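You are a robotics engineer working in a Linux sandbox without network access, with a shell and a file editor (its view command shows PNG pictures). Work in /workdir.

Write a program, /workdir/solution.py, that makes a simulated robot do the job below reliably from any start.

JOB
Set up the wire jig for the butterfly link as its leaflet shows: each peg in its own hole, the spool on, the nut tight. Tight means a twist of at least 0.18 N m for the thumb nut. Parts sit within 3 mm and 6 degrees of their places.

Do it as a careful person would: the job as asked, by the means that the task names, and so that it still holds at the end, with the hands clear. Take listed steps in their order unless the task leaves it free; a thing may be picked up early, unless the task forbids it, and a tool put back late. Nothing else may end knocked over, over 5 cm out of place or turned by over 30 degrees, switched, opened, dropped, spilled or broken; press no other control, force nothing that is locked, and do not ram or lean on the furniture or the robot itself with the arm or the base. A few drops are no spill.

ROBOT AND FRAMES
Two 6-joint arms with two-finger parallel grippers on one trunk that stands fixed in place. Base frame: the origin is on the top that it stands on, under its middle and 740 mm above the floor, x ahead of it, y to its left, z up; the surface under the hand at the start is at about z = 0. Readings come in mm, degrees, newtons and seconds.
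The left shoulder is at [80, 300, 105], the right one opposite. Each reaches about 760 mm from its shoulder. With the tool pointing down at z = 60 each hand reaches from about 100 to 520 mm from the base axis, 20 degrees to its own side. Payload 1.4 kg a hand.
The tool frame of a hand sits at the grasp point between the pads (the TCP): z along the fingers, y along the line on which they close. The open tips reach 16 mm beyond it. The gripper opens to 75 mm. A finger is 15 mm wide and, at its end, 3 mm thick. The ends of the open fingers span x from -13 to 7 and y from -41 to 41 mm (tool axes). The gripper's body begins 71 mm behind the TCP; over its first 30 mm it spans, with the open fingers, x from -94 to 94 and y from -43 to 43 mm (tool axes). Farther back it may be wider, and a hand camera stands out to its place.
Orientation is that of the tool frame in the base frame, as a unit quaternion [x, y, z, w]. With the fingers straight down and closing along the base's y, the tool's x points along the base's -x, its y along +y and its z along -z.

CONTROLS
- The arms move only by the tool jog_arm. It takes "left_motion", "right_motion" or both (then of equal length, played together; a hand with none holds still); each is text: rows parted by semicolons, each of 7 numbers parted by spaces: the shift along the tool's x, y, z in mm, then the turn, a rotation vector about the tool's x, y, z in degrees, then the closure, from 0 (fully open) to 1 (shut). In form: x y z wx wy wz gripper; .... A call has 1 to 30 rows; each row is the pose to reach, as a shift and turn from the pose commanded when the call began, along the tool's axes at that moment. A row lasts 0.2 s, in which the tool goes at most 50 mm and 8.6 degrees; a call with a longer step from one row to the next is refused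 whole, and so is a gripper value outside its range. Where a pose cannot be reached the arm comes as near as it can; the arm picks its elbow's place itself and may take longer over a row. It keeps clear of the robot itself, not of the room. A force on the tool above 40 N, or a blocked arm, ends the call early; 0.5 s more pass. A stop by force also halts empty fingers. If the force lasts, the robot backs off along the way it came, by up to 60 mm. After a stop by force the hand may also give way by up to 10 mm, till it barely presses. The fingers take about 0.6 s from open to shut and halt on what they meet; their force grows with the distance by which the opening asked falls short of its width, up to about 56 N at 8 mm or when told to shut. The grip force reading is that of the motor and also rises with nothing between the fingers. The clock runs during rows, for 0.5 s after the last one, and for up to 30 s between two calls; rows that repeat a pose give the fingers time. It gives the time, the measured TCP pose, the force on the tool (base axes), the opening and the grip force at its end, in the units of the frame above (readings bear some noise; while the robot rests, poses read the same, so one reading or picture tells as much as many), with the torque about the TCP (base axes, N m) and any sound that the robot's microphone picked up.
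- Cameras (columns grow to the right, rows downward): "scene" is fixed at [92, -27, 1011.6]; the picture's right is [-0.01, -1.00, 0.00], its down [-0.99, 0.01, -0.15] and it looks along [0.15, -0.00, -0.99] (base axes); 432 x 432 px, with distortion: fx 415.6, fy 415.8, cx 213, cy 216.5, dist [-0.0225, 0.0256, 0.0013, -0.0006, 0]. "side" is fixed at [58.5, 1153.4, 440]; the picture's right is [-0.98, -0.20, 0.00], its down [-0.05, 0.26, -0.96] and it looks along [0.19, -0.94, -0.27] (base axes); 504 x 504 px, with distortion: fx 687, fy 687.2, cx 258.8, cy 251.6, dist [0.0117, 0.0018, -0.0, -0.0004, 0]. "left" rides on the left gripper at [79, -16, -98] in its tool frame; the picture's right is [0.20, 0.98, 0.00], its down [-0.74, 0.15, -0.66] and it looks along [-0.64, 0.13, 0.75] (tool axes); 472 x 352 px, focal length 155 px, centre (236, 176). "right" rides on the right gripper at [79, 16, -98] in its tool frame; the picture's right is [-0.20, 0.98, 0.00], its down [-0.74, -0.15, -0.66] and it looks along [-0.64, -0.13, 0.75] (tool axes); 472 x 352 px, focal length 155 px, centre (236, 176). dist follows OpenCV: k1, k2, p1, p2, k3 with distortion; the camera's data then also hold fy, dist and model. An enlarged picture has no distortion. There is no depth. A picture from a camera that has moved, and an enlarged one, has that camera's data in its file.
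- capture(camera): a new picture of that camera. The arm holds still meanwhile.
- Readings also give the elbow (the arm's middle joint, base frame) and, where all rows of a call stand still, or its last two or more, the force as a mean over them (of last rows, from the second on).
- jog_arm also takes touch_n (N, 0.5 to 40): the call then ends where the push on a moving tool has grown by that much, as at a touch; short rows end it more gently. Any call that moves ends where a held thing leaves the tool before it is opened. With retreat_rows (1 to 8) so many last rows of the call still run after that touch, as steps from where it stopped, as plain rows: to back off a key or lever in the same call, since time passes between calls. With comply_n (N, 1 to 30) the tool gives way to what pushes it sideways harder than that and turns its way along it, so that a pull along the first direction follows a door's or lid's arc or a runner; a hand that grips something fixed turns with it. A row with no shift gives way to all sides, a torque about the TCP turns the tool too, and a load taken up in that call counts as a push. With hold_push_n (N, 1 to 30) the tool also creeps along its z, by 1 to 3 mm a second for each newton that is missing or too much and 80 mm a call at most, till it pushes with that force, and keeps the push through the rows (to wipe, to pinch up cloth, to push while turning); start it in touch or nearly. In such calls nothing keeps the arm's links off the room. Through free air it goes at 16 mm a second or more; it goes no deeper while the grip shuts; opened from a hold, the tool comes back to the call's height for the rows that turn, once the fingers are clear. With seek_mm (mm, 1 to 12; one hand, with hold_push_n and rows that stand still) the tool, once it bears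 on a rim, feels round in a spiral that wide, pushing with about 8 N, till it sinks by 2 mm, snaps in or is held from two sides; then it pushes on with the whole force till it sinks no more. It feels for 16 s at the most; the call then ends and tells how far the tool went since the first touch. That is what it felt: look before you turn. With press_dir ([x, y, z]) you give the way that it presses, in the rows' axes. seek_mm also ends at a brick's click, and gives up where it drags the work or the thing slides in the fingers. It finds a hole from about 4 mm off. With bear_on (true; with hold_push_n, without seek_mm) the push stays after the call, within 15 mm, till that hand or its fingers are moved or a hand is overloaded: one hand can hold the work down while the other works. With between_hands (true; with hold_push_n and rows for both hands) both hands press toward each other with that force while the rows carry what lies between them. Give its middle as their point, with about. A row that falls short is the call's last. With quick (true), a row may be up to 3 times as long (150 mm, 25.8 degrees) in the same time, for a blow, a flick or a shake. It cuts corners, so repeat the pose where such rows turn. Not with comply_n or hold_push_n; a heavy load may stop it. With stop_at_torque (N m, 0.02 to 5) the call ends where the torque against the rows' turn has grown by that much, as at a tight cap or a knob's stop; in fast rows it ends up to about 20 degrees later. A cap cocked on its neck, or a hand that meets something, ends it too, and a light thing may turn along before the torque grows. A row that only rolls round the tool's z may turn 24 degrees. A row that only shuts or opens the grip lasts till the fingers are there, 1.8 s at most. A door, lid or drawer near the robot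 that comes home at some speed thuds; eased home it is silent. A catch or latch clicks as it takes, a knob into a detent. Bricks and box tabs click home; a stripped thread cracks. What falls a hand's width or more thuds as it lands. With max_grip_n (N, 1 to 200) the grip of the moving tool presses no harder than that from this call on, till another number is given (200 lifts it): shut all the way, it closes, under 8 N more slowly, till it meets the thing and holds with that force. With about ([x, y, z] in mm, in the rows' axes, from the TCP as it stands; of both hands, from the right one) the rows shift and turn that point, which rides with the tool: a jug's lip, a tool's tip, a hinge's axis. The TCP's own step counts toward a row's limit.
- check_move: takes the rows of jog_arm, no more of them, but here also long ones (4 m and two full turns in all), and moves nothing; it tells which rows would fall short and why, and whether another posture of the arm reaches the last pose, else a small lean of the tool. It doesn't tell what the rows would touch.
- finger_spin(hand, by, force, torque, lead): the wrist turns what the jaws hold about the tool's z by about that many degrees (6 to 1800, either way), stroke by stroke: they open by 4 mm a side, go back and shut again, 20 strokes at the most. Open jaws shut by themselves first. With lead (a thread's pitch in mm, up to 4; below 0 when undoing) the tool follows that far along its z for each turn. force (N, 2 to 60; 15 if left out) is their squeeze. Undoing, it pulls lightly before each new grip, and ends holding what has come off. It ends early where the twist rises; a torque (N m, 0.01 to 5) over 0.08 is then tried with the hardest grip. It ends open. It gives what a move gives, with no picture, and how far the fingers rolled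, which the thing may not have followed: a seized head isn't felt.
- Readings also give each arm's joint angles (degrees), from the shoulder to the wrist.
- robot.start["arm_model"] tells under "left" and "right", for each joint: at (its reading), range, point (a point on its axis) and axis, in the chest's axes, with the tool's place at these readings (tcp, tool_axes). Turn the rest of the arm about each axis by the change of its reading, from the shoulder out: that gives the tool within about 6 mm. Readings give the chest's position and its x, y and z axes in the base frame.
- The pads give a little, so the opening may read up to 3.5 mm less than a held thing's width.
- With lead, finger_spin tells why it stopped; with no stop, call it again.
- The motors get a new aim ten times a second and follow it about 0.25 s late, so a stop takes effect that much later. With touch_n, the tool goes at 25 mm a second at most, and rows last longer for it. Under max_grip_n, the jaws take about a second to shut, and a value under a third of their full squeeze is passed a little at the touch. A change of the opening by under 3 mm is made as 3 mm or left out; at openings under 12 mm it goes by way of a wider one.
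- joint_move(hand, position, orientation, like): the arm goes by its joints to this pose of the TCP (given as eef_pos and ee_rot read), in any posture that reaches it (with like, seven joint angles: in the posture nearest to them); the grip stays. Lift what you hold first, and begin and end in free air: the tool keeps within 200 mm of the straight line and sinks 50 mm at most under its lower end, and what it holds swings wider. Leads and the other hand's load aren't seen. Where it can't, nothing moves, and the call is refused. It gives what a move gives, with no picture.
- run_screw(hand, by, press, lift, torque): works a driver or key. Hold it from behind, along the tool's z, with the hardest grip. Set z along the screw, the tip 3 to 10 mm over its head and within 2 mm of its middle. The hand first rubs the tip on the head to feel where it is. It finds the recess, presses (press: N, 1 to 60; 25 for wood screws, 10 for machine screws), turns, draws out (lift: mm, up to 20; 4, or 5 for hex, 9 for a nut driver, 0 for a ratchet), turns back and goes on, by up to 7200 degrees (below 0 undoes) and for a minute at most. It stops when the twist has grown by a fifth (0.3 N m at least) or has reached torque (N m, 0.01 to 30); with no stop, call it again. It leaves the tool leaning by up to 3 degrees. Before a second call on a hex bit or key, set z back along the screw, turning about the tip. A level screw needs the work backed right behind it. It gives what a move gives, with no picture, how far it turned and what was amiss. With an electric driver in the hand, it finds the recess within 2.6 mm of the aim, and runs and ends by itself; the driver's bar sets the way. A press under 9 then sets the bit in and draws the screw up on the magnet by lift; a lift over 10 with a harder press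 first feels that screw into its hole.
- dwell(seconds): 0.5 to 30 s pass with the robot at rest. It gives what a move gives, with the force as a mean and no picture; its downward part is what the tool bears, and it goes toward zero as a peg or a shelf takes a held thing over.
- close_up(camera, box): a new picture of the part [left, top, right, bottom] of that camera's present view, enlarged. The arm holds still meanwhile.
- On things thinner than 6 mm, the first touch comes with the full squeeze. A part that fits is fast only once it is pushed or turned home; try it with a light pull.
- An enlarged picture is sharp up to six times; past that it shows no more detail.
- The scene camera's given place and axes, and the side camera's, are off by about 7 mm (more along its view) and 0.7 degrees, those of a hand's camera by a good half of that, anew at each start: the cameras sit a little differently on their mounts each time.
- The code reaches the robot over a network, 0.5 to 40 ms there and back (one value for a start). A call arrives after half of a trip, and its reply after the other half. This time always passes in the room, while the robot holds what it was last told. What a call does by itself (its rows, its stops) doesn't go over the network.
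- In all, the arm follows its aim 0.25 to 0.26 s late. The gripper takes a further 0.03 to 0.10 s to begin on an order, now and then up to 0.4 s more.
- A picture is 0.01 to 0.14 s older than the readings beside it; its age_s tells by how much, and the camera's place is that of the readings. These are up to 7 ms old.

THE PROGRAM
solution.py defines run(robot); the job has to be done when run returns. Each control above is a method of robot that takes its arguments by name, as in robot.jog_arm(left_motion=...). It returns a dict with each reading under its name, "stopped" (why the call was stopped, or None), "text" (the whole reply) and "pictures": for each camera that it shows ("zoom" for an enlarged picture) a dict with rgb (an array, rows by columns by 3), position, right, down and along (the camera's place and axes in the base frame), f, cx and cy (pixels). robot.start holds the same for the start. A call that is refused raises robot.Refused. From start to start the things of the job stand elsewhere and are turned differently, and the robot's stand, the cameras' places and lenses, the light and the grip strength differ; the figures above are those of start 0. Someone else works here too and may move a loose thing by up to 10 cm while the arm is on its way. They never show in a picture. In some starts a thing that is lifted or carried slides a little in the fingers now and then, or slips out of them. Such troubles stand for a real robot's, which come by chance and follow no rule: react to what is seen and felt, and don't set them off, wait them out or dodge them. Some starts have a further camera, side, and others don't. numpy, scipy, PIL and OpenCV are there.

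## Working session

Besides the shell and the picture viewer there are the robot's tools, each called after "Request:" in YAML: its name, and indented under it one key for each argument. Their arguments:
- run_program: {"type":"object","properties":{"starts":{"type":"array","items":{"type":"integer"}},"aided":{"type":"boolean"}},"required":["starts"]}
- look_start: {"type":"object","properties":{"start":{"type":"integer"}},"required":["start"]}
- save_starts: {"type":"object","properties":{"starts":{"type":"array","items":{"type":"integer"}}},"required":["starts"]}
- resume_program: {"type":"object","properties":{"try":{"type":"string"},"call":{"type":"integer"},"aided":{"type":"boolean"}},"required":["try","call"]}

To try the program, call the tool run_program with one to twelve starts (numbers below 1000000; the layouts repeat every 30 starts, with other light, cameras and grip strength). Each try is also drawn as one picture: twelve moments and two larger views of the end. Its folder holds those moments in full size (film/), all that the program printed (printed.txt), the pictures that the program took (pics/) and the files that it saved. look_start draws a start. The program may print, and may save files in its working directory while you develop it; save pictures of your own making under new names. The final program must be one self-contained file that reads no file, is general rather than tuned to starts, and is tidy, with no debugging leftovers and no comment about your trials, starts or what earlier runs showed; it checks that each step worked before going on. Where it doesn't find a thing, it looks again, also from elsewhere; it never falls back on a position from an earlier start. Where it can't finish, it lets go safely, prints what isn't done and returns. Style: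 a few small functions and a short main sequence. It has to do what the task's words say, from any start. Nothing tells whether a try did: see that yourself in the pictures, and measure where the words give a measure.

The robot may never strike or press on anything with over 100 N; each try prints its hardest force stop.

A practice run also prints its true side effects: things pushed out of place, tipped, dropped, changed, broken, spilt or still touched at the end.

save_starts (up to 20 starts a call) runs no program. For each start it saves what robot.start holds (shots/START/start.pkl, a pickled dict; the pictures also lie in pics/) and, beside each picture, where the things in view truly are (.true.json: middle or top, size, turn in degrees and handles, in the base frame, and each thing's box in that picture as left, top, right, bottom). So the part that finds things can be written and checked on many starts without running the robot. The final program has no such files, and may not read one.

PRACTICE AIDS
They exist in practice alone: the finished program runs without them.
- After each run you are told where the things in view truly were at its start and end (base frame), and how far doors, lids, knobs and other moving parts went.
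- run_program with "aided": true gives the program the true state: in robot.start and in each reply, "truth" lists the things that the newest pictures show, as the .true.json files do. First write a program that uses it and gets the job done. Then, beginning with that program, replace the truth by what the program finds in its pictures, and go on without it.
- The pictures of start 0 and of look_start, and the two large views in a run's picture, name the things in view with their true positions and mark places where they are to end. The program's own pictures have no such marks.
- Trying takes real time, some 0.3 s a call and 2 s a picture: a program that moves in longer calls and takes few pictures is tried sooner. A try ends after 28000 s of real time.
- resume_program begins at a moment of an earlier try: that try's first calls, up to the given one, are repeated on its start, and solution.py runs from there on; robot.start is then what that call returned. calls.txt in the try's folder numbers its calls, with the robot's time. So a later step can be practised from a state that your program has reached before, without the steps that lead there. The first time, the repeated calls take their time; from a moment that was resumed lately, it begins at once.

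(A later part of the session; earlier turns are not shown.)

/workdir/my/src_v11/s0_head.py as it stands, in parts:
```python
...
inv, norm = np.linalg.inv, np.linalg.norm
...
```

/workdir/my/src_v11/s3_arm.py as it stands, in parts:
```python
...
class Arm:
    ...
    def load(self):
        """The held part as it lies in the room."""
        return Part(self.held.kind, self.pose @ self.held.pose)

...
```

```bash
cd /workdir && cat src/s7_act.py && my/build.sh
```

```text
# ---------------------------------------------------------------- handling the parts

def sight_part(arm, part, radius, axes):
    """The part as the hand's camera shows it near where it is expected. Its size there corrects the hand's pose."""
    view, known = look(arm.cell, arm, part.centre, part.shape.size + radius + 3), radius < 8
    seen = locate(part, view, radius, axes, [min(radius, 12) / 2] * 3 + [6] * 3)
    seen = levelled(locate(seen, view, 3, axes_near(seen.axis), [3, 3, 3, 5, 5, 5]), view)
    placed = slid(seen, view.eye, part.centre) if known or arm.cell.other(arm).held else grounded(seen, view.eye)
    note('sight', part.kind, placed.centre, 'raw', seen.centre[2], 'moved', placed.centre - part.centre, 'tilt', seen.tilt, 'turned', angle_between(seen.axis, part.axis), 'score', seen.score); shot(view, seen)  #dbg
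    may_be_edge = part.kind == "collar" and abs(seen.axis @ part.axis) < .85
    if seen.score < (.6 if known and norm(placed.centre - part.centre) < 2.5 else .85 + .4 * may_be_edge + doubt(seen, view)):
        raise Trouble(f"the {part.name} is not where it was")
    arm.local = shift((.45 if known else .85) * (placed.centre - seen.centre)) @ arm.local
    return placed


def anchor(arm, seen, part):
    """Put a small sideways shift down to the hand, not to the part: the scene camera knows places better."""
    if seen.apart(part) < 13:
        drift = shift((part.centre - seen.centre) * [1, 1, 0])
        arm.local, seen.pose = drift @ arm.local, drift @ seen.pose


def sight_held(arm, lifted=True):
    """Check that the part is in the fingers and see how it sits. Once lifted, it has most likely slid down."""
    held, down = arm.held, -arm.pose[2, :3]
    if not -5 < arm.opening - width(held) < 2:
        raise Trouble(f"the {held.name} is not in the fingers")
    view = look_at_hand(arm, held.centre, held.shape.size + 10)
    squared = unit(held.axis * ([0, 1, 0] if by_faces(held) else [1, 0, 1]))
    axes = np.array([turn("y", angle)[:3, :3] @ squared for angle in range(-30, 31, 6)])
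    seen = locate(held, view, 8, axes, [2, 2, 2, 3, 5, 3])
    likely = slid(seen, view.eye, held.centre, np.eye(3) + np.outer(down, down) * (-.9 if lifted else 9)).centre
    raw = seen.centre.copy()  #dbg
    seen.pose[:3, 3] += np.clip(.8 - .15 * norm(likely - held.centre), 0, 1) * (likely - seen.centre)
    note('held', seen.centre, 'raw', raw, 'moved', seen.centre - held.centre, 'axis', seen.axis, 'turned', angle_between(seen.axis, held.axis), 'score', seen.score, 'open', arm.opening); shot(view, seen)  #dbg
    if seen.score < .5:
        raise Trouble(f"the {held.name} sits badly in the fingers")
    arm.held = seen


def sight_jig(arm):
    """Correct the hand's pose by the holes that its camera shows."""
    view = look(arm.cell, arm, HOLES.mean(0), 62)
    before = view.pose
    holes = register(view, 14, (3, .7), arm.cell.parts)
    if len(holes) == 0:
        raise Trouble("the jig's holes are not to be seen")
    was = arm.pose  #dbg
    arm.local = view.pose @ inv(before) @ arm.local
    note('jig', len(holes), unscrew(inv(was) @ arm.pose))  #dbg


def approach(stance, opening=None):
    """Take the other arm out of the way and go to where the stance begins."""
    arm = stance.arm
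    arm.cell.attempt = stance.pose
    park(arm.cell.other(arm))
    if opening:
        arm.grip(opening)
    travel(arm, stance.ready)


def close_on(stance, part):
    """Bring the fingers round the part, led by the camera and in more stages where it is tight, and shut them."""
    arm, beside_body = stance.arm, by_stem(stance.hold) and abs(part.axis @ stance.way) < .7
    stages = [1, .6, .3, 0] if stance.cost > 4 else [1, 0]
    stops = [stage * (part.shape.half + 12) * stance.way - 4 * beside_body * part.axis for stage in stages]
    arm.grip(stance.opening)
    for stop in stops + [0 * UP] * int(beside_body):
        arm.settle(shift(stop) @ aligned(stance.pose, stance.hold.pose, part.pose), within=1.5)
        part = sight_part(arm, part, 6, axes_near(part.axis))
        arm.settle(shift(stop) @ aligned(stance.pose, stance.hold.pose, part.pose), within=1)
    arm.held = Part(part.kind, inv(arm.pose) @ part.pose)
    note('closing', arm.held.centre - stance.hold.centre, arm.held.axis)  #dbg
    arm.held.pose[1, 3] = stance.hold.centre[1]
    arm.grip(0, max_grip_n=40)
    sight_held(arm, lifted=False)


def lift(arm, seat):
    """Raise the held part clear of what it stood on or in."""
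    on_seat = arm.load.apart(seat) < 12
    arm.nudge(max(30, on_seat * (entry_height(seat) + 12 + seat.centre[2] - arm.load.centre[2])) * UP)


def pick(cell, parts, seat):
    """Take up the part that is easiest to bring to the seat; gives the arm that holds it."""
    for tolerance in (5, 7, 9, 11):
        part, stance = plan_grasp(cell, parts, seat)
        approach(stance, stance.opening + 12)
        room = min([40] + [part.apart(other) for other in cell.parts if other.kind == part.kind and other is not part])
        seen = sight_part(stance.arm, part, max(room / 2, 9), all_axes(part.kind))
        anchor(stance.arm, seen, part)
        as_planned = angle_between(seen.axis, part.axis) < 10 and norm(seen.centre - part.centre) < tolerance + 5 * (stance.cost < 2)
        part.pose = seen.pose
        if as_planned:
            close_on(stance, seen)
            cell.parts.remove(part)
            lift(stance.arm, seat)
            return stance.arm
    raise Trouble(f"it is not clear how the {seat.name} lies")


def let_go(arm, opening, away):
    arm.held = None
    arm.grip(opening)
    arm.nudge(away)


def lower(arm, goal, steer=False, stride=2.5):
    """Lower the held part's nose to the goal step by step. Gives False, easing off, if something bears it first."""
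    free, lag = arm.force[2], 0.
    while (miss := goal - arm.load.nose)[2] < -1:
        step = np.r_[.6 * steer * miss[:2], np.clip(miss[2], -stride, -1.5)]
        arm.nudge(step)
        lag = max(0., lag + miss[2] - step[2] - (goal - arm.load.nose)[2])
        note('  down', arm.load.nose - goal, 'lag', lag, arm.force)  #dbg
        if lag > 1 and lag + arm.force[2] - free > 10:
            arm.nudge(.7 * lag * UP)
            return False
    return True


def lay_down(arm):
    put, rest, stance = plan_rest(arm)
    note('lay', put.centre, put.axis, stance.cost)  #dbg
    approach(stance)
    arm.settle(shift(12 * UP) @ stance.pose, within=2)
    lower(arm, put.nose - 8 * UP)
    note('laid', arm.load.centre - put.centre)  #dbg
    let_go(arm, arm.opening + 12, 35 * stance.way)
    arm.cell.parts.append(rest)


def hand_over(giver, seat):
    """Pass a part that is held by its stem to the other hand, which takes it by its body."""
    sight_held(giver)
    stance, joints = plan_meeting(giver, seat)
    taker = stance.arm
    travel(giver, joints)
    sight_held(giver)
    taker.grip(stance.opening + 20)
    travel(taker, stance.ready)
    close_on(stance, sight_part(taker, giver.load, 20, axes_near(giver.load.axis)))
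    let_go(giver, giver.opening + 14, -45 * giver.pose[:3, 2])
    park(giver)
    return taker


# ---------------------------------------------------------------- fitting the parts

def allowed_gap(seat):
    """How high above its seat a part may stay when it is put on; the nut stays on the thread."""
    return 11. if seat.kind == "nut" else 2.


def held_gap(arm, seat):
    """How high the hand's camera shows the held part above its seat."""
    sight_jig(arm)
    sight_held(arm)
    note('gap', arm.load.nose - seat.nose, arm.force)  #dbg
    return (arm.load.nose - seat.nose)[2]


def put_on(arm, seat):
    """Lead the held part by sight into its hole or over the stud, and down till something bears it."""
    mouth = seat.nose + entry_height(seat) * UP
    for height in (4, -4):
        sight_jig(arm)
        if not lower(arm, mouth + height * UP, steer=True):
            return
    if lower(arm, seat.nose + (allowed_gap(seat) + 2) * UP, stride=6):
        lower(arm, seat.nose - 8 * UP)


def insert(arm, seat):
    """Bring the held part down on its seat and let go of it. Gives False if it is not held well enough for that."""
    for attempt in range(4):
        stance = seat_stance(arm, seat, arm.held)
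        if stance.cost > 25 or arm.held.tilt < (165 if seat.kind == "nut" else 137):
            return False
        approach(stance)
        sight_held(arm)
        if angle_between(arm.held.axis, stance.hold.axis) > 4 or norm(arm.held.centre - stance.hold.centre) > 5:
            continue
        arm.settle(shift((entry_height(seat) + 11) * UP) @ aligned(stance.pose, arm.held.pose, seat.pose), within=1.5)
        put_on(arm, seat)
        gap = held_gap(arm, seat)
        if gap > allowed_gap(seat) + 2:
            note('BLOCKED', arm.load.nose - seat.nose - entry_height(seat) * UP)  #dbg
            arm.jog([np.zeros(6)] * 3, hold_push_n=12 + 4 * attempt, seek_mm=7, press_dir=(-arm.pose[2, :3]).round(3).tolist())
            note('seek', arm.load.nose - seat.nose - entry_height(seat) * UP, arm.force)  #dbg
            gap = held_gap(arm, seat)
        if gap < allowed_gap(seat) + 2:
            let_go(arm, stance.opening, 30 * stance.way)
            return True
        if abs(gap - entry_height(seat)) < 5:
            on_rim = slid(arm.load, apply(arm.pose, arm.lens[:3, 3]), seat.centre + entry_height(seat) * UP, np.diag(UP))
            arm.held.pose = inv(arm.pose) @ on_rim.pose
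        lift(arm, seat)
    raise Trouble(f"the {seat.name} does not go on")


def seat_gap(arm, seat):
    """How high the hand's camera shows the part above its seat; endless if it is not there."""
    sight_jig(arm)
    guess = Part(seat.kind, shift(allowed_gap(seat) / 3 * UP) @ seat.pose)
    view = look(arm.cell, arm, guess.centre, seat.shape.size + 14)
    seen = slid(locate(guess, view, 10, axes_near(UP), [3] * 6), view.eye, seat.centre, np.diag([1, 1, 0]))
    note('SEATED', seat.kind, seen.centre - seat.centre, seen.tilt, seen.score); shot(view, seen)  #dbg
    gap = (seen.centre - seat.centre)[2]
    return gap if seen.score > .85 and seen.tilt < 5 and seen.apart(seat) < 2 and gap > -2.5 else np.inf


def hover(cell, seat):
    """Bring an empty hand over the seat; gives its stance there."""
    parts, cell.parts = cell.parts, [part for part in cell.parts if part.fitted or part.apart(seat) > 40]
    stance = cheapest(seat_stance(arm, seat, best_hold(arm, seat)[1]) for arm in cell.arms)
    cell.parts = parts
    if stance.arm is None:
        raise Trouble(f"the {seat.name}'s place is out of reach")
    approach(stance, stance.opening)
    return stance


def stroke_span(stance, seat):
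    """From and to which turn, from the stance, the hand can go round the nut."""
    arm, span = stance.arm, []
    hand = hand_spheres(stance.opening, arm.side)
    for sign in (-1, 1):
        angle, joints = 0, stance.ready
        while abs(angle) < 150:
            joints = arm.solve(turned(stance.pose, seat.centre, angle + 10 * sign), joints, margin=6.)
            if joints is None or clearance(arm, joints, hand[hand[:, 2] < -20]) < 12:
                break
            angle += 10 * sign
        span.append(angle)
    first = max(span[0], min(-85, span[1] - 170))
    return first, min(span[1], first + 170)


def run_down(stance, seat, gap):
    """Spin the nut lightly, stroke by stroke, till it resists; gives the twist that the free strokes took."""
    arm, (first, last), drags = stance.arm, stroke_span(stance, seat), []
    start = turned(stance.pose, seat.centre, first)
    arm.grip(stance.opening)
    arm.move(shift(25 * UP) @ start)
    arm.settle(start, within=1.5)
    nut = Part("nut", shift(gap * UP) @ seat.pose)
    view = look(arm.cell, arm, nut.centre, nut.shape.size + 10)
    nut = slid(locate(nut, view, 5, [UP], [3] * 6), view.eye, nut.centre, np.diag(UP))
    note('nut', first, last, nut.centre - seat.centre, nut.score); shot(view, nut)  #dbg
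    start = shift((nut.centre - seat.centre) * [1, 1, 0]) @ start
    for _ in range(int((gap + 3) / PITCH * 360 / max(last - first, 30))):
        arm.move(start)
        arm.grip(0, max_grip_n=15)
        if abs(arm.opening - width(stance.hold)) > 5:
            raise Trouble("the nut is not between the fingers")
        resists = arm.roll(nut.centre, last - first, stop_at_torque=.15)
        note('  stroke', arm.pose[:3, 3] - seat.centre, arm.force, arm.twist, arm.opening, resists)  #dbg
        drags += [] if resists else [arm.twist]
        arm.grip(stance.opening)
        if resists:
            break
        arm.roll(nut.centre, first - last)
    return drags


def tighten(cell, seat):
    """Run the nut down to the collar and twist it until it is tight."""
    stance, drags = hover(cell, seat), []
    arm, gap = stance.arm, seat_gap(stance.arm, seat)
    for _ in range(4):
        if gap > allowed_gap(seat):
            raise Trouble("the nut is not on the stud")
        drags += run_down(stance, seat, gap)
        arm.nudge(25 * UP)
        arm.move(shift(25 * UP) @ stance.pose)
        gap = seat_gap(arm, seat)
        if gap < 2:
            arm.settle(stance.pose, within=1)
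            arm.grip(0, max_grip_n=200)
            twists, wanted = [0], NUT_TWIST + np.clip(np.median(drags or [.1]), 0, .25)
            while min(twists[-2:]) < wanted and twists[-1] < wanted + .2 and len(twists) < 35:
                arm.roll(seat.centre, 1.5)
                twists.append(arm.twist)
            note('TWISTS', wanted, twists)  #dbg
            let_go(arm, stance.opening, 30 * UP)
            if twists[-1] >= wanted:
                return
    raise Trouble("the nut does not come tight")


def fit(cell, seat):
    """Bring a part to the seat. Gives False if it has only been laid down to be taken anew."""
    if not cell.loose(seat.kind):
        search(cell, seat)
    parts = cell.loose(seat.kind)
    arm = pick(cell, [part for part in parts if box_distance(part.centre * [1, 1, 0], PLATE) <= 0] or parts, seat)
    if by_stem(arm.held):
        arm = hand_over(arm, seat)
    if not insert(arm, seat):
        lay_down(arm)
        return False
    if seat_gap(arm, seat) > allowed_gap(seat):
        raise Trouble(f"the {seat.name} is not in its place")
    return True


def empty_hands(cell, seat):
    """Lay down what is held and get both hands clear."""
    for arm in sorted(cell.arms, key=lambda arm: 1 + by_stem(arm.held) if arm.held else 0):
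        other = cell.other(arm)
        if norm((arm.pose - other.pose)[:3, 3]) < 80:
            let_go(arm, arm.opening + 12, -70 * arm.pose[:3, 2])
        elif arm.held and arm.opening > 2:
            lift(arm, seat)
            lay_down(arm)
        elif clearance(arm, arm.joints, loaded_hand(arm)) < 20:
            let_go(arm, arm.opening + 6, 35 * UP)
        arm.held = None


def persist(cell, seat):
    """Fit a part at the seat. After each trouble, clear the hands, look anew and try again."""
    troubled = False
    for _ in range(15):
        try:
            if troubled:
                empty_hands(cell, seat)
                look_around(cell)
            if (troubled and seat_gap(hover(cell, seat).arm, seat) <= allowed_gap(seat)) or fit(cell, seat):
                if seat.kind == "nut":
                    tighten(cell, seat)
                cell.parts = [part for part in cell.parts if part.fitted or part.apart(seat) > 10] + [seat]
                return
            troubled = False
        except Trouble as trouble:
            print(f"Trying again: {trouble}.")
            note('TROUBLE', trouble)  #dbg
            troubled = True
            cell.failures.append(cell.attempt)
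    raise Trouble(f"the {seat.name} could not be fitted")


def unfilled(cell):
    return [seat for seat in SEATS if seat not in cell.parts]


def give_up(cell):
    """Leave nothing in the hands and take them away, as far as that can be done."""
    with contextlib.suppress(Trouble):
        empty_hands(cell, (unfilled(cell) or SEATS)[0])
    for arm in cell.arms:
        with contextlib.suppress(Trouble):
            if arm.held:
                lower(arm, arm.load.nose * [1, 1, 0] - 8 * UP)
                let_go(arm, arm.opening + 12, 35 * UP)
            park(arm)


def run(robot):
    cell = Cell(robot)
    try:
        for arm in cell.arms:
            arm.follow(joint_line(arm, arm.joints, arm.parked))
        find_jig(cell)
        calibrate(cell)
        look_around(cell)
        for _ in range(3):
            for seat in unfilled(cell):
                persist(cell, seat)
            look_around(cell)
            if not unfilled(cell):
                note('DONE')  #dbg
                return
    except Trouble as trouble:
        print(f"Stopped: {trouble}.")
        note('TROUBLE final', trouble)  #dbg
        give_up(cell)
    print("Not fitted:", ", ".join(seat.name for seat in unfilled(cell)) or "nothing")
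```

Request:
run_program:
  starts: [2026]

```text
start 2026: the program ran to its end; ended at 1145 s after 829 calls; force stops 0; side effects: none; picture: runs/037_start2026/film.png
truly, at the start (base frame, mm): small blue peg middle [331.0, -311.0, 7.0], turned -166.0 degrees; small blue peg middle [231.0, -254.0, 17.0], turned -75.0 degrees; small blue peg middle [452.0, -169.0, 25.0], turned -6.0 degrees; small blue peg middle [156.0, -90.0, 15.0], turned 20.0 degrees; medium red peg middle [452.0, -112.0, 25.0], turned -128.0 degrees; medium red peg middle [459.0, -226.0, 25.0], turned 153.0 degrees; large yellow peg middle [308.0, -335.0, 15.0], turned -86.0 degrees; large yellow peg middle [441.0, 3.0, 25.0], turned -73.0 degrees; copper wire spool middle [332.0, 128.0, 25.0], turned 35.0 degrees; brake collar middle [138.0, 84.0, 15.0], turned -144.0 degrees; thumb nut middle [129.0, 231.0, 12.0], turned 9.0 degrees; short brown ring cone middle [534.0, 377.0, 28.0], turned -77.0 degrees; short beige ring cone middle [509.0, 484.0, 28.0], turned -77.0 degrees; teal t-shirt middle [423.0, -531.0, 36.0], its own corners (two of the hem, then the upper outer ends) [[445.0, -607.0, 5.0], [421.0, -538.0, 5.0], [507.0, -460.0, 5.0], [361.0, -602.0, 5.0]], the middle of its top edge [426.0, -444.0, 9.0], 20% lying open; white basket middle [432.0, -532.0, 43.0], turned 13.0 degrees; tall beige ring cone middle [527.0, 534.0, 40.0], turned -77.0 degrees
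truly, at the end (base frame, mm): small blue peg middle [253.0, -95.0, 32.0], turned -16.0 degrees; small blue peg middle [228.0, 10.0, 32.0], turned 113.0 degrees; small blue peg middle [294.0, -30.0, 32.0], turned 115.0 degrees; small blue peg middle [258.0, -39.0, 32.0], turned 18.0 degrees; medium red peg middle [227.0, -64.0, 32.0], turned -114.0 degrees; medium red peg middle [219.0, -30.0, 32.0], turned -26.0 degrees; large yellow peg middle [268.0, 0.0, 32.0], turned -41.0 degrees; large yellow peg middle [284.0, -70.0, 32.0], turned -87.0 degrees; copper wire spool middle [234.0, 63.0, 43.0], turned 70.0 degrees; brake collar middle [234.0, 63.0, 62.0], turned -38.0 degrees; thumb nut middle [234.0, 63.0, 74.0], turned 72.0 degrees; teal t-shirt middle [423.0, -531.0, 36.0], its own corners (two of the hem, then the upper outer ends) [[445.0, -607.0, 5.0], [421.0, -538.0, 5.0], [507.0, -460.0, 5.0], [361.0, -602.0, 5.0]], the middle of its top edge [426.0, -444.0, 9.0], 20% lying open; white basket middle [432.0, -532.0, 43.0], turned 13.0 degrees; short beige ring cone middle [509.0, 484.0, 28.0], turned -77.0 degrees; short brown ring cone middle [534.0, 377.0, 28.0], turned -77.0 degrees; tall beige ring cone middle [527.0, 534.0, 40.0], turned -77.0 degrees
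```

```bash
cd /workdir && cp my/final_v2.py solution.py; my/sum.sh 037 130 | tail -32; cat src/s6_grasp.py
```

```text
== 037_start2026 13 seated
206 meeting 0.95 38.48 [ -5.58  34.71 138.55] [-0.64 -0.3   0.71] [ 47.05 -26.07 127.38  27.35  87.39  79.36] [ 27.23   7.34 115.4
284 meeting 0.97 37.59 [ -5.58  34.71 138.55] [-0.64 -0.3   0.71] [ 47.05 -26.07 127.38  27.35  87.39  79.36] [ 27.36   7.27 115.2
664 lay [ 55. 110.  22.] [-0.35  0.61  0.71] 3.42
679 laid [-0.01  3.05  0.42]
822 TWISTS 0.32 [0, 0.0, 0.04, 0.15, 0.21, 0.27, 0.31, 0.31, 0.35, 0.35]
829 DONE
# ---------------------------------------------------------------- choosing how to hold a part

@dataclass
class Stance:
    """A way for an arm to have a part between its fingers."""
    cost: float
    arm: Arm = None
    hold: np.ndarray = None
    pose: np.ndarray = None
    opening: float = OPEN
    way: np.ndarray = None
    ready: np.ndarray = None


def cheapest(stances):
    return min(stances, key=lambda stance: stance.cost, default=Stance(np.inf))


def body_hold(kind, pitch):
    """The part in the tool frame, held by its body with the fingers pitched against its axis."""
    return Part(kind, shift(PADS) @ turn("y", pitch - 180))


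def stem_hold(kind, pitch):
    """The part in the tool frame, held by its stem: from the side at a pitch of -90, from below at -180."""
    shape = SHAPES[kind]
    off_body = 1.1 if shape.bore else np.interp(pitch, [-150, -90], [3.8, 2.4])
    past_corner = [np.interp(pitch, [-180, -135, -90], [-6, 0, 3.5]), 0, shape.half + off_body]
    return Part(kind, shift([7, 0, TIP]) @ turn("y", pitch - 180) @ shift(past_corner))


def face_hold(kind, lean):
    """A disc in the tool frame, held near its rim by its faces: squarely at a lean of 90 either way."""
    shape = SHAPES[kind]
    bite = min(8, shape.radius - shape.stem_radius - .5)
    return Part(kind, shift([PADS[0], 0, TIP - bite / 2]) @ turn("x", lean) @ shift([0, np.sign(lean) * (shape.radius - bite / 2), 0]))


def by_faces(hold):
    return abs(hold.axis[1]) > .7


def by_stem(hold):
    return (hold.centre - PADS) @ hold.axis > hold.shape.half + 2


def within_reach(hold):
    """The points of the part's surface that do not lie beyond the fingertips."""
    points = apply(hold.pose, hold.shape.surface())
    return points[points[:, 2] < max(TIP, points[:, 2].min() + 4)] if by_faces(hold) else points


def width(hold):
    return 2 * hold.shape.stem_radius if by_stem(hold) else np.ptp(within_reach(hold)[:, 1])


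def looseness(hold):
    """A cost for fingers that touch the part near their edges, or not opposite each other."""
    points = within_reach(hold)
    touched = [points[across > across.max() - .3] for across in (points[:, 1], -points[:, 1])]
    first, second = (np.linspace(patch, patch.mean(0), 3).reshape(-1, 3) for patch in touched)
    bites = [np.minimum.reduce([TIP - z, 7 - x, x - finger_back(z)]) for x, _, z in (first.T, second.T)]
    askew = norm(unit(first[:, None] - second)[..., ::2], axis=2)
    return (np.exp(2.5 - np.minimum.outer(*bites)) + (askew / .25) ** 4).min()


def strain(arm, *postures):
    """A cost for postures near a joint's end, with the elbow stretched or folded, or with the wrist rolled."""
    return sum(.12 * max(0, 14 - arm.slack(joints)) + max(0, .05 * (58 - joints[2]), .25 * (joints[2] - 144)) + .003 * abs(joints[5])
               for joints in postures)


def crowding(arm, part, pose, opening):
    """A cost for how near the hand, with its fingers about the part, comes to other things."""
    hand = hand_spheres(opening, arm.side)
    gaps = room_distance(arm.cell, apply(pose, hand[:, :3]), [part]) - hand[:, 3]
    return .15 * np.exp(-gaps / 2.5).sum() + np.exp(2.7 - gaps.min())


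def way_up(pose):
    """The steepest way up between the fingers."""
    return unit(UP - pose[:3, 1] * pose[2, 1])


def eased(arm, part, hold, pose):
    """The cost of having the fingers about the part, with the opening and the slight shift that suit the room best."""
    options, fixed = [], by_stem(hold) or hold is arm.held
    offsets = [(0, 0)] if fixed else [(0, 0), (2, 0), (4, 0), (2, 3.5 * np.sign(pose[2, 0]))]
    for play, (rise, aside) in itertools.product([8] if by_stem(hold) and part.shape.bore else [13, 8], offsets):
        moved, opening = shift(rise * way_up(pose) + aside * pose[:3, 0]) @ pose, width(hold) + play
        cost = crowding(arm, part, moved, opening) + .1 * (rise ** 2 + aside ** 2 + 13 - play)
        if cost < 30 and not fixed:
            cost += looseness(Part(part.kind, inv(moved) @ part.pose))
        options.append((cost, moved, opening))
        if not .5 < cost < 1e5:
            break
    return min(options, key=lambda option: option[0])


def hand_view(arm, pose):
    """The view that the hand's camera would have at that pose."""
    return View(arm.cell.robot.start["pictures"][arm.name], pose @ arm.lens, arm)


def holes_in_sight(arm, pose, seat):
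    """How many of the jig's holes show past the fingers, the pegs and the part, as that comes down to its seat."""
    above = shift((entry_height(seat) + 7) * UP)
    view = hand_view(arm, above @ pose)
    view.opening = 2 * seat.shape.radius
    sights = HOLES + (view.eye - HOLES) * np.linspace(0, .6, 20)[:, None, None]
    screens = [Part(seat.kind, above @ seat.pose)] + [part for part in arm.cell.parts if part.fitted]
    return (view.shows(HOLES) & np.all([part.distance(sights) > 3 for part in screens], axis=(0, 1))).sum()


def blindness(arm, pose, part):
    """A cost for what the camera would miss of the part and, at a seat, of the jig's holes."""
    points, steps = apply(part.pose, part.shape.surface()[::7]), np.arange(0, 90, 5)[:, None]
    sights = points + unit(apply(pose, arm.lens[:3, 3]) - points) * steps[..., None]
    inside = room_distance(arm.cell, sights.reshape(-1, 3), [part]).reshape(len(steps), -1) < np.minimum(.3 * steps, 4 * (not part.fitted))
    hidden = (inside.any(0) & ~inside[0]).mean()
    return 12 * hidden + .5 * max(0, 18 - holes_in_sight(arm, pose, part)) if part.fitted else 30 * hidden


def elbow_room(arm, joints, hand, part):
    """How far the arm keeps from the room and from the other arm, when that is parked."""
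    other = arm.cell.other(arm)
    parked = other.spheres(other.parked, hand_spheres(OPEN, other.side)[::3])
    return min(clearance(arm, joints, hand, [part]), gap_between(arm.spheres(joints, hand), parked) - 25)


def stance_at(arm, part, cost, pose, opening, back=40., limit=30.):
    """The stance with the tool at that pose, coming from above. The arm's troubles add to its cost."""
    hand, way = hand_spheres(opening, arm.side), way_up(pose)
    joints = arm.solve(pose) if cost < limit else None
    ready = None if joints is None else arm.solve(shift(back * way) @ pose, joints)
    if ready is None:
        return Stance(np.inf)
    room = min(elbow_room(arm, ready, hand, part) - 3, elbow_room(arm, joints, hand[hand[:, 2] < -70], part), self_room(arm, joints, hand))
    if np.exp(1 - room / 3) > limit:
        return Stance(np.inf)
    failed = sum(norm(unscrew(inv(pose) @ other)) < 35 for other in arm.cell.failures)
    cost += strain(arm, joints, ready) + blindness(arm, pose, part) + np.exp(1 - room / 3) + 4 * abs(pose[2, 1]) + 3 * failed ** 2
    return Stance(cost, arm, Part(part.kind, inv(pose) @ part.pose), pose, opening, way, ready)


def best_stance(arm, part, hold, back=40.):
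    """The best way for the arm to hold the part so."""
    poses = [part.pose @ turn("z", angle) @ inv(hold.pose) for angle in range(0, 360, 15)]
    return cheapest(stance_at(arm, part, *eased(arm, part, hold, pose), back) for pose in poses if pose[2, 2] < -.6)


def any_stance(arm, part):
    """The best way to lift a part out of a tight place, however askew it then lies in the fingers."""
    def grip(heading, lean_x, lean_y, aside, depth):
        pose = screw([*part.centre, lean_x, lean_y, 0]) @ tool_pose(0 * UP, heading) @ shift([aside, 0, depth] - PADS)
        across = apply(inv(pose) @ part.pose, part.shape.surface())[:, 1]
        pose, opening = pose @ shift([0, (across.min() + across.max()) / 2, 0]), np.round(np.ptp(across)) + 9
        hold = Part(part.kind, inv(pose) @ part.pose)
        return crowding(arm, part, pose, opening) + looseness(hold) + 5 * hold.axis[1] ** 2, pose, opening

    def badness(values):
        option = grip(*values)
        return min(stance_at(arm, part, *option, limit=1e5).cost, 1e6 + option[0])

    ranges = [[(first, first + 90), (-40, 40), (-40, 40), (-5, 5), (-5, 8)] for first in range(0, 360, 90)]
    found = [differential_evolution(badness, bounds, popsize=8, maxiter=30, tol=0, polish=False, seed=0).x for bounds in ranges]
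    return cheapest(stance_at(arm, part, *grip(*values)) for values in found)


def entry_height(seat):
    """How far above its seat a part begins to enter the hole or to pass over the stud."""
    shape = seat.shape
    return STUD_TOP - seat.centre[2] + shape.half + shape.stem if shape.bore else shape.stem


def seat_stance(arm, seat, hold):
    return best_stance(arm, seat, hold, entry_height(seat) + (14 if seat.shape.bore else 28))


def body_pitches(kind):
    return [0] if kind == "nut" else [0, 10, -10, 20, -20, 30, -30, 40]


def best_hold(arm, seat):
    """The cost of fitting a part with this arm if it may hold it as it likes, and that hold."""
    holds = [(.06 * abs(pitch), body_hold(seat.kind, pitch)) for pitch in body_pitches(seat.kind)[:6]]
    return min(((cost + seat_stance(arm, seat, hold).cost, hold) for cost, hold in holds), key=lambda option: option[0])


def holds_for(part):
    """Holds that lead on, the best first: (cost, hold, whether the part can go straight to its seat)."""
    kind, pitches = part.kind, body_pitches(None)
    holds = [(.06 * abs(pitch), body_hold(kind, pitch), True) for pitch in body_pitches(kind)]
    if part.shape.stem and part.tilt > (130 if part.shape.bore else 75):
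        holds += [(8 + (.3 if part.shape.bore else .05) * abs(pitch + part.tilt), stem_hold(kind, pitch), False)
                  for pitch in range(-90, -181 - 30 * (kind != "nut"), -15)]
    if part.shape.bore or part.tilt > 20:
        middles = {0 if part.tilt < 110 else 180: 16, 90: 22, -90: 22} if part.shape.bore else {90: 16, -90: 16}
        holds += [(cost + .06 * abs(pitch), body_hold(kind, middle + pitch), False)
                  for middle, cost in middles.items() for pitch in pitches]
    if kind in ("collar", "nut") and 25 < part.tilt < 155:
        holds += [(23 + .1 * abs(lean), face_hold(kind, side + lean), False) for side in (90, -90) for lean in (0, 12, -12)]
    return sorted(holds, key=lambda hold: hold[0])


def plan_grasp(cell, parts, seat):
    """The part that is easiest to bring to the seat, and the stance in which to take it."""
    best, onward = (np.inf, None, None), {}
    options = [(*hold, part) for part in parts for hold in holds_for(part)]
    for (cost, hold, direct, part), arm in itertools.product(sorted(options, key=lambda option: option[0]), cell.arms):
        key = arm, by_stem(hold) or hold.pose.tobytes()
        if cost < best[0] and key not in onward and (direct or by_stem(hold)):
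            onward[key] = seat_stance(arm, seat, hold).cost if direct else min(best_hold(cell.other(arm), seat)[0], 6)
        cost += onward.get(key, np.inf) if direct or by_stem(hold) else 0
        if cost < best[0]:
            stance = best_stance(arm, part, hold)
            best = min(best, (cost + stance.cost, part, stance), key=lambda option: option[0])
    for part, arm in itertools.product(parts, cell.arms):
        if best[0] > 37:
            stance = any_stance(arm, part)
            best = min(best, (33 + stance.cost, part, stance), key=lambda option: option[0])
    if best[1] is None:
        cell.attempt = parts[0].pose
        raise Trouble(f"no way to take the {seat.name}")
    note('plan', seat.kind, best[1].centre, round(best[1].tilt), best[2].arm.name, 'cost', best[0], best[2].cost, 'hold', best[2].hold.centre, best[2].hold.axis, 'open', best[2].opening, best[2].ready)  #dbg
    return best[1:]


def plan_rest(arm):
    """A free place on the board to lay the held part: how it is put there, how it comes to rest, and the stance."""
    cell, kind = arm.cell, arm.held.kind
    around = np.vstack([radius * directions(30, 90)[-12:] for radius in (0, 12, 24, 38)])
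    places = np.array([[x, y, BOARD[1, 2]] for x in range(-215, 240, 15) for y in range(-55, 160, 15)], float)
    free = [place for place in places if room_distance(cell, place + 6 * UP + around).min() > 5]
    free = sorted(free, key=lambda place: norm(place) + abs(norm(place - arm.foot) - 330))[:40:4]
    for tilt in (0, 15, 30, 180, 165, 150, 45, 135) if arm.held.shape.bore else (90, 0, 180, 60, 120):
        options, rest_tilt = [], 180 * (tilt > 90) if arm.held.shape.bore or tilt % 180 == 0 else 90
        next_hold = stem_hold(kind, -rest_tilt) if rest_tilt and arm.held.shape.stem else body_hold(kind, rest_tilt)
        for place, heading in itertools.product(free, range(0, 360 if tilt % 180 else 1, 30)):
            put, rest = (resting(kind, (turn("z", heading) @ turn("y", angle))[:3, 2], place + 100 * UP, -UP)
                         for angle in (tilt, rest_tilt))
            stance = best_stance(arm, put, arm.held, 30)
            if stance.cost < 15:
                again = cheapest(best_stance(other, rest, next_hold) for other in cell.arms)
                options.append((stance.cost + again.cost, put, rest, stance))
                if options[-1][0] < 4 + .3 * len(options):
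                    break
        if options:
            return min(options, key=lambda option: option[0])[1:]
    raise Trouble(f"nowhere to lay the {arm.held.name}")


def plan_meeting(giver, seat):
    """Postures in which the other arm can take, by its body, the part that the giver holds by its stem."""
    cell, taker = giver.cell, giver.cell.other(giver)
    hold = best_hold(taker, seat)[1]
    hold.pose = shift([0, 0, 1.5 * (hold.shape.bore > 0)]) @ hold.pose
    opening, best = width(hold) + 14, (Stance(np.inf), None, None)

    def postures(arm, held, place, hand):
        for angle in range(0, 360, 20):
            pose = place @ turn("z", angle) @ inv(held.pose)
            joints = arm.solve(pose, margin=8.) if pose[2, 2] < .35 else None
            ready = None if joints is None else arm.solve(pose @ shift([0, 0, -45]), joints)
            if ready is not None and min(clearance(arm, posture, hand) for posture in (joints, ready)) > 20:
                centres, radii = arm.spheres(joints, hand[hand[:, 2] < -20])
                yield pose, joints, ready, (centres, radii)

    for (x, z), dip, swing in itertools.product(((290, 130), (240, 170), (330, 200)), (45, 25, 65, 5), (0, 25, -25)):
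        centre = apply(cell.base, [x, 0, z])
        place = tool_pose(centre, heading_from(taker, centre) + swing * taker.side - 20 * taker.side, 90 - dip) @ turn("y", 180)
        gives = list(postures(giver, giver.held, place, hand_spheres(giver.opening, giver.side)))
        takes = postures(taker, hold, place, hand_spheres(opening + 25, taker.side)) if gives else []
        for (_, given, _, giver_spheres), (pose, joints, ready, spheres) in itertools.product(gives, takes):
            gap = gap_between(giver_spheres, spheres)
            cost = strain(giver, given) + strain(taker, joints, ready) + 5 * np.exp(-gap / 12)
            if gap > 8 and cost < best[0].cost:
                best = Stance(cost, taker, hold, pose, opening, -pose[:3, 2], ready), given, gap
        if best[0].cost < 1.2:
            break
    if best[1] is None:
        raise Trouble("the hands cannot meet")
    note('meeting', best[0].cost, best[2], best[0].pose[:3, 3], best[0].way, best[0].ready, best[1])  #dbg
    return best[:2]
```

```bash
cd /workdir && ls runs/035_start2026 | head; cat runs/035_start2026/printed.txt | cut -c1-200; wc -l runs/035_start2026/calls.txt; sed -n '640,645p' runs/035_start2026/calls.txt | cut -c1-300; my/n.sh 037_start2026 640 700 'down'; cat src/s3_arm.py
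```

```text
calls.txt
film
film.png
pics
printed.txt
solution.py
Trying again: the nut is not in the fingers.
Trying again: the left hand did not get there.
Trying again: the left hand did not get there.
Trying again: the left hand did not get there.
Trying again: the left hand did not get there.
Trying again: the left hand did not get there.
Trying again: the left hand did not get there.
Trying again: stopped in row 1 (left hand): the arm was blocked (arm near the robot's body); the commanded pose is now the measured one.
Trying again: the left hand did not get there.
Trying again: the left hand did not get there.
Trying again: the left hand did not get there.
Trying again: stopped in row 1 (left hand): the arm was blocked (arm near the robot's body); the commanded pose is now the measured one.
Trying again: no way to take the nut.
1342 runs/035_start2026/calls.txt
640 831.5 s jog_arm
641 833.3 s jog_arm
642 833.4 s close_up
643 835.0 s jog_arm
644 836.1 s jog_arm
645 837.3 s jog_arm
648 sight nut [-269.9 -59.8 12.5] raw 21.9 moved [-8.56 3.34 -0.] tilt 49.1 turned 1.34 score 1.43
651 sight nut [-262.6 -65.4 11.7] raw 13.9 moved [-1.28 -2.24 -0.77] tilt 49.1 turned 0.23 score 1.32
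655 sight nut [-262.4 -65.5 11.5] raw 12.8 moved [0.18 -0.11 -0.15] tilt 49.3 turned 0.29 score 1.30
657 sight nut [-262.8 -65.5 11.7] raw 12.4 moved [-0.36 0.03 0.18] tilt 49.2 turned 0.33 score 1.19
660 sight nut [-262.7 -65.5 11.7] raw 12.0 moved [0.08 0.03 -0.01] tilt 49.3 turned 0.35 score 1.26
661 closing [0.2 0.11 -0.58] [0 0.98 -0.21]
663 held [1.78 0.3 24.4] mv [1.08 -1.83 -0.22] axis [-0.03 1 0.01] turned 12.4 score 0.58 open 9.00
664 lay [55 110 22.] [-0.35 0.61 0.71] 3.42
679 laid [-0.01 3.05 0.42]
681 plan nut [55 110 19.5] 0 left cost 2.58 1.00 hold [0.5 0 12.] [-0 -0 -1.] open 39.4 [54.3 41.3 58.5 74.4 89.7 -79.6]
690 sight nut [58.6 107.9 19.5] raw 20.5 moved [3.62 -2.06 0.] tilt 0.08 turned 0.08 score 1.86
694 sight nut [55.1 109.9 19.5] raw 19.3 moved [0.11 -0.05 0.07] tilt 0.13 turned 0.08 score 1.88
696 sight nut [54.7 109.7 19.5] raw 19.9 moved [-0.33 -0.26 -0.02] tilt 0.20 turned 0.10 score 1.89
697 closing [-0.5 -0.23 0.15] [-0 -0 -1.]
699 held [-0.49 -0.18 10.2] mv [-0.5 -0.18 -1.89] axis [-0.04 -0.02 -1.] turned 1.99 score 1.32 open 23.2
# ---------------------------------------------------------------- the arms

JOINTS = [0, 1, 3, 4, 5, 6]
OPEN = 75.
TIP = 16.
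STAND_PLATE = np.array([[-38., -102, 0], [38, 102, 4]])
PADS = np.array([.5, 0, TIP - 4])
ASKED_STOPS = {"stop_at_torque": "torque", "seek_mm": "sank", "touch_n": "as was asked"}


def finger_back(z):
    """Tool x of a finger's sloping edge; its straight edge, toward the camera, is at x = 7."""
    return np.interp(z, [-50, -38, -14, TIP], [-97, -56, -28.5, -5])


@functools.lru_cache(maxsize=300)
def hand_spheres(opening, side):
    """Spheres (x, y, z, radius) that outline the hand in the tool frame, padded away from the tips."""
    spheres = []
    for z, sign in itertools.product([16, 13, 10, 6, 2, -3, -9, -16, -24, -32, -40, -50, -60], (-1, 1)):
        thickness, pad = 3 + (TIP - z) * .25, (TIP - z) * .06
        for x in np.linspace(finger_back(z), 7, 4 + int((TIP - z) / 10)):
            spheres += [(x, sign * (opening / 2 + y), z, pad) for y in (0, thickness)]
    reach = max(38., opening / 2 + 18)
    spheres += [(x, y * reach, -73, 16) for x in (-82, -55, -28, -2) for y in (-1, -.5, 0, .5, 1)]
    spheres += [(-43, 0, z, 36) for z in (-105, -135, -165, -195)] + [(-82, 0, -102, 24)]
    spheres += [(x, -side * 12, -120 + x * .12, 12) for x in (5, 25, 45, 65)] + [(84, -side * 20, -110, 26)]
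    return np.array(spheres, float)


def camera_pose(picture):
    axes = np.column_stack([picture["right"], picture["down"], picture["along"]])
    return frame(Rotation.from_matrix(axes).as_matrix(), picture["position"])


class Arm:
    """One arm: its kinematics, the errors found in them, and its moves."""

    def __init__(self, cell, name):
        self.cell, self.name, self.side = cell, name, 1 if name == "left" else -1
        start = cell.robot.start
        model = start["arm_model"][name]
        self.home, self.limits = np.array(model["at"])[JOINTS], np.array(model["range"])[JOINTS]
        self.points = np.array(model["point"])[JOINTS] + start["chest position"]
        self.axes = unit(np.array(model["axis"])[JOINTS])
        self.home_pose = frame(Rotation.from_matrix(np.array(model["tool_axes"]).T).as_matrix(),
                               np.add(model["tcp"], start["chest position"]))
        self.mount = inv(self.reading) @ camera_pose(start["pictures"][name])
        self.lens, self.offsets, self.stand_error = self.mount, np.zeros(6), np.zeros(3)
        self.tool_error, self.local = np.eye(4), np.eye(4)
        self.parked = np.array([0., -35, 108, 80, 90, 0])
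        self.closure, self.held, self.idle_force = 0., None, 0.

    @property
    def reading(self):
        state = self.cell.state
        return frame(Rotation.from_quat(state[self.name + "_ee_rot"]).as_matrix(), state[self.name + "_eef_pos"])

    @property
    def joints(self):
        return np.array(self.cell.state[self.name + "_joint angles"])[JOINTS]

    @property
    def opening(self):
        return self.cell.state[self.name + "_opening"]

    @property
    def force(self):
        return self.cell.base[:3, :3] @ self.cell.state[self.name + "_ft_force"]

    @property
    def twist(self):
        """The torque against a clockwise turn about the upright."""
        return self.cell.state[self.name + "_moment"][2]

    @property
    def pose(self):
        return self.local @ self.corrected(self.reading, self.joints)

    @property
    def load(self):
        """The held part as it lies in the room."""
        return Part(self.held.kind, self.pose @ self.held.pose)

    @property
    def base(self):
        return self.cell.base @ shift(self.stand_error)

    @property
    def foot(self):
        return apply(self.base, self.points[0])

    def chain(self, joints):
        """The tool's pose and each joint's point and axis in the base frame."""
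        rotation, position, points, axes = np.eye(3), np.zeros(3), [], []
        for point, axis, angle in zip(self.points, self.axes, np.radians(joints - self.home)):
            points.append(rotation @ point + position)
            axes.append(rotation @ axis)
            rotation = rotation @ cv2.Rodrigues(axis * angle)[0]
            position = points[-1] - rotation @ point
        return frame(rotation, position) @ self.home_pose, np.array(points), np.array(axes)

    def forward(self, joints):
        return self.base @ self.chain(joints + self.offsets)[0] @ self.tool_error

    def corrected(self, reading, joints):
        """Where the tool truly is when the motors read this pose."""
        return self.forward(joints) @ inv(self.chain(joints)[0]) @ reading

    def solve(self, pose, near=None, margin=3.):
        """The joint readings that put the tool at the pose, or None."""
        goal = inv(self.base) @ pose @ inv(self.tool_error)
        if near is None:
            away = goal[:3, 3] - 150 * goal[:3, 2] - self.points[0]
            near = np.array([np.degrees(np.arctan2(away[1], away[0])) * self.axes[0, 2], 20, 85, 55, 90, 0])
        joints, weight, last = near.copy(), np.array([1, 1, 1, 3, 3, 3.]), np.inf
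        for _ in range(30):
            tool, points, axes = self.chain(joints + self.offsets)
            twist = np.degrees(cv2.Rodrigues(goal[:3, :3] @ tool[:3, :3].T)[0][:, 0])
            error = np.r_[goal[:3, 3] - tool[:3, 3], twist] * weight
            if norm(error) < .03:
                return joints
            if abs(last - norm(error)) < .005 * last:
                break
            last = norm(error)
            slope = np.vstack([np.radians(np.cross(axes, tool[:3, 3] - points)).T, axes.T]) * weight[:, None]
            step = np.linalg.solve(slope.T @ slope + .02 * np.eye(6), slope.T @ error)
            joints = np.clip(joints + step * min(1, 35 / np.abs(step).max()),
                             self.limits[:, 0] + margin, self.limits[:, 1] - margin)
        return None

    def slack(self, joints):
        """Degrees to the nearest joint limit."""
        return np.minimum(joints - self.limits[:, 0], self.limits[:, 1] - joints).min()

    def spheres(self, joints, hand):
        """The hand's spheres and those of the links, placed in the room."""
        tool, points, _ = self.chain(joints + self.offsets)
        links = np.vstack([np.linspace(points[1], points[2], 5)[2:4], np.linspace(points[2], points[3], 5), points[4]])
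        centres = apply(self.base, np.vstack([apply(tool @ self.tool_error, hand[:, :3]), links]))
        return centres, np.r_[hand[:, 3], [45.] * len(links)]

    def rows(self, steps):
        return "; ".join(" ".join(f"{value:.3f}" for value in (*step, self.closure)) for step in steps)

    def jog(self, steps, **options):
        """Play the rows; gives whether they ended early in a way that the options ask for."""
        stopped = self.cell.call("jog_arm", **{self.name + "_motion": self.rows(steps)}, **options)["stopped"]
        if stopped and not any(words in stopped for option, words in ASKED_STOPS.items() if option in options):
            raise Trouble(stopped)
        return bool(stopped)

    def steps_to(self, poses):
        """The rows that take the tool from where it is through the poses."""
        joints, steps = self.joints, []
        for pose in poses:
            joints = self.solve(inv(self.local) @ pose, joints, margin=0.)
            if joints is None:
                raise Trouble(f"the {self.name} arm cannot reach there")
            steps.append(unscrew(inv(self.reading) @ self.chain(joints)[0]))
        return steps

    def glide(self, step, **options):
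        """Go in a straight line and let the joints come to rest."""
        count = int(np.clip(np.ceil(max(norm(step[:3]) / 10, norm(step[3:]) / 6)), 1, 28))
        return self.jog([step * min(i + 1, count) / count for i in range(count + 2)], **options)

    def move(self, pose, **options):
        return self.glide(*self.steps_to([pose]), **options)

    def nudge(self, vector, **options):
        """Shift the tool without turning it, so that the wrist's friction stays as it is."""
        return self.glide(np.r_[vector @ self.pose[:3, :3], 0, 0, 0], **options)

    def roll(self, centre, angle, **options):
        """Turn the tool clockwise about the upright through the centre."""
        angles = np.linspace(0, angle, int(np.ceil(abs(angle) / 7.5)) + 1)[1:]
        steps = self.steps_to([turned(self.pose, centre, part_way) for part_way in angles])
        return self.jog(steps + steps[-1:], **options)

    def settle(self, pose, within):
        """Go gently to the pose and make up for what the soft joints leave undone. Ease off at a touch."""
        gain = np.interp(self.joints[2], [35, 65], [.3, .7])
        for _ in range(6):
            miss = apply(pose, PADS) - apply(self.pose, PADS)
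            if norm(miss) > 6 or norm(unscrew(inv(self.pose) @ pose)[3:]) > 1.8:
                touched = self.move(pose, touch_n=14)
            else:
                touched = norm(miss) > within and self.nudge(gain * miss, touch_n=14)
            if touched or self.force[2] > self.idle_force + 7:
                note('TOUCH', apply(pose, PADS) - apply(self.pose, PADS), self.force, self.idle_force)  #dbg
                self.nudge(2 * UP)
                self.check_arrival(pose, 6)
                pose = shift(max(1, (self.pose - pose)[2, 3]) * UP) @ pose
        self.check_arrival(pose, 6)

    def check_arrival(self, pose, within):
        if norm((self.pose - pose)[:3, 3]) > within:
            raise Trouble(f"the {self.name} hand did not get there")

    def follow(self, path):
        """Go through a row of joint readings in stretches, each of which makes up for the drift of the last."""
        self.local, planned = np.eye(4), self.reading
        for stretch in np.array_split(path, int(np.ceil(len(path) / 7))):
            drift, poses = unscrew(inv(planned) @ self.reading), [self.chain(joints)[0] for joints in stretch]
            rows = max(len(poses), norm(drift[:3]) / 10, norm(drift[3:]) / 1.2)
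            self.jog([unscrew(inv(self.reading) @ pose @ screw(drift * (1 - row / rows))) for row, pose in enumerate(poses, 1)])
            self.check_arrival(self.forward(stretch[-1]), 30)
            planned = poses[-1]
        self.idle_force = self.force[2]

    def grip(self, opening, **options):
        self.closure = float(np.clip(1 - opening / OPEN, 0, 1))
        self.jog([np.zeros(6)] * 2, **options)
```

```bash
cd /workdir && ls runs/035_start2026/pics | wc -l; ls runs/035_start2026/pics | tail -4; cat runs/035_start2026/pics/$(ls runs/035_start2026/pics | grep json | tail -1) | cut -c1-600; awk 'NR>=640 && NR<=1200 {printf "%s", ($4=="close_up"?"c":"j"); if (NR%100==0) printf " %d\n", NR}' runs/035_start2026/calls.txt
```

```text
852
995_zoom.json
995_zoom.png
996_zoom.json
996_zoom.png
{"position": [150.7, 13.7, 224.0], "right": [-0.4692, 0.8768, -0.1055], "down": [0.6231, 0.4133, 0.6639], "along": [0.6258, 0.2457, -0.7404], "f": 935.3, "cx": 248.1, "cy": 357.5, "age_s": 0.037}
jjcjjjjjcjjcjjcjjjjjjjjjcccccccccccjjjjccjjjcjjjjjjjcjjjjcjjj 700
jjjcjjjjjjjjjjjjjjjjjccccccccccccjjjjccjjjcjjjjjjjjjjjjccccccccccccjjjjccjjjcjjjjcjjjjjjcjjjjjjcjjjj 800
jjjjjjjjjccccccccccccjjjjccjjjjcjjjjjjjjjjjjjccccccccccccjjjjccjjjcjjjjjjjjjjjjccccccccccccjjjjccjjj 900
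jcjjjjjjjjjjjjjjjcccccccccccccjjjjccjjjcjjjjjjjjjjjjcccccccccccccjjjjccjjjjcjjjjjjjjjjjjjccccccccccc 1000
ccjjjjccjjjjcjjjjjjjjjjjjjjjccccccccccccjjjjcccccccccjjccccjccccjjccccccjjjcjjjjccccccccccccjjjjcccc 1100
cccccjjccccjccccjjcccccjjjjcjjjjjcjcjjjjjjcjjjjjjjjjjjjcjjjjjcjjjjjjjjjjjjjjjjjjjjjcjjjcjjjcjjjjjjcj 1200
```

```bash
cd /workdir && cat > my/t80.py <<'E'
import cv2,json,glob,numpy as np,os
d='runs/035_start2026/pics/'
ims=[]
for n in range(640,1140):
    f=d+f'{n:03d}_zoom.json'
    if not os.path.exists(f): continue
    j=json.load(open(f))
    if j['position'][2]>600: continue
    p=np.array(j['position']);a=np.array(j['along'])
    if np.linalg.norm(p[:2]-[129,231])>140: continue
    im=cv2.imread(f[:-4]+'png');im=cv2.resize(im,(200,150),interpolation=cv2.INTER_AREA)
    cv2.putText(im,f'{n} {np.round(p).astype(int).tolist()}',(2,12),0,.4,(255,0,255));ims.append(im)
print(len(ims));ims=ims[:30]
ims+=[ims[0]*0]*(-len(ims)%6)
cv2.imwrite('my/a.png',np.vstack([np.hstack(ims[i:i+6]) for i in range(0,len(ims),6)]))
E
python3 my/t80.py
```

```text
39
```

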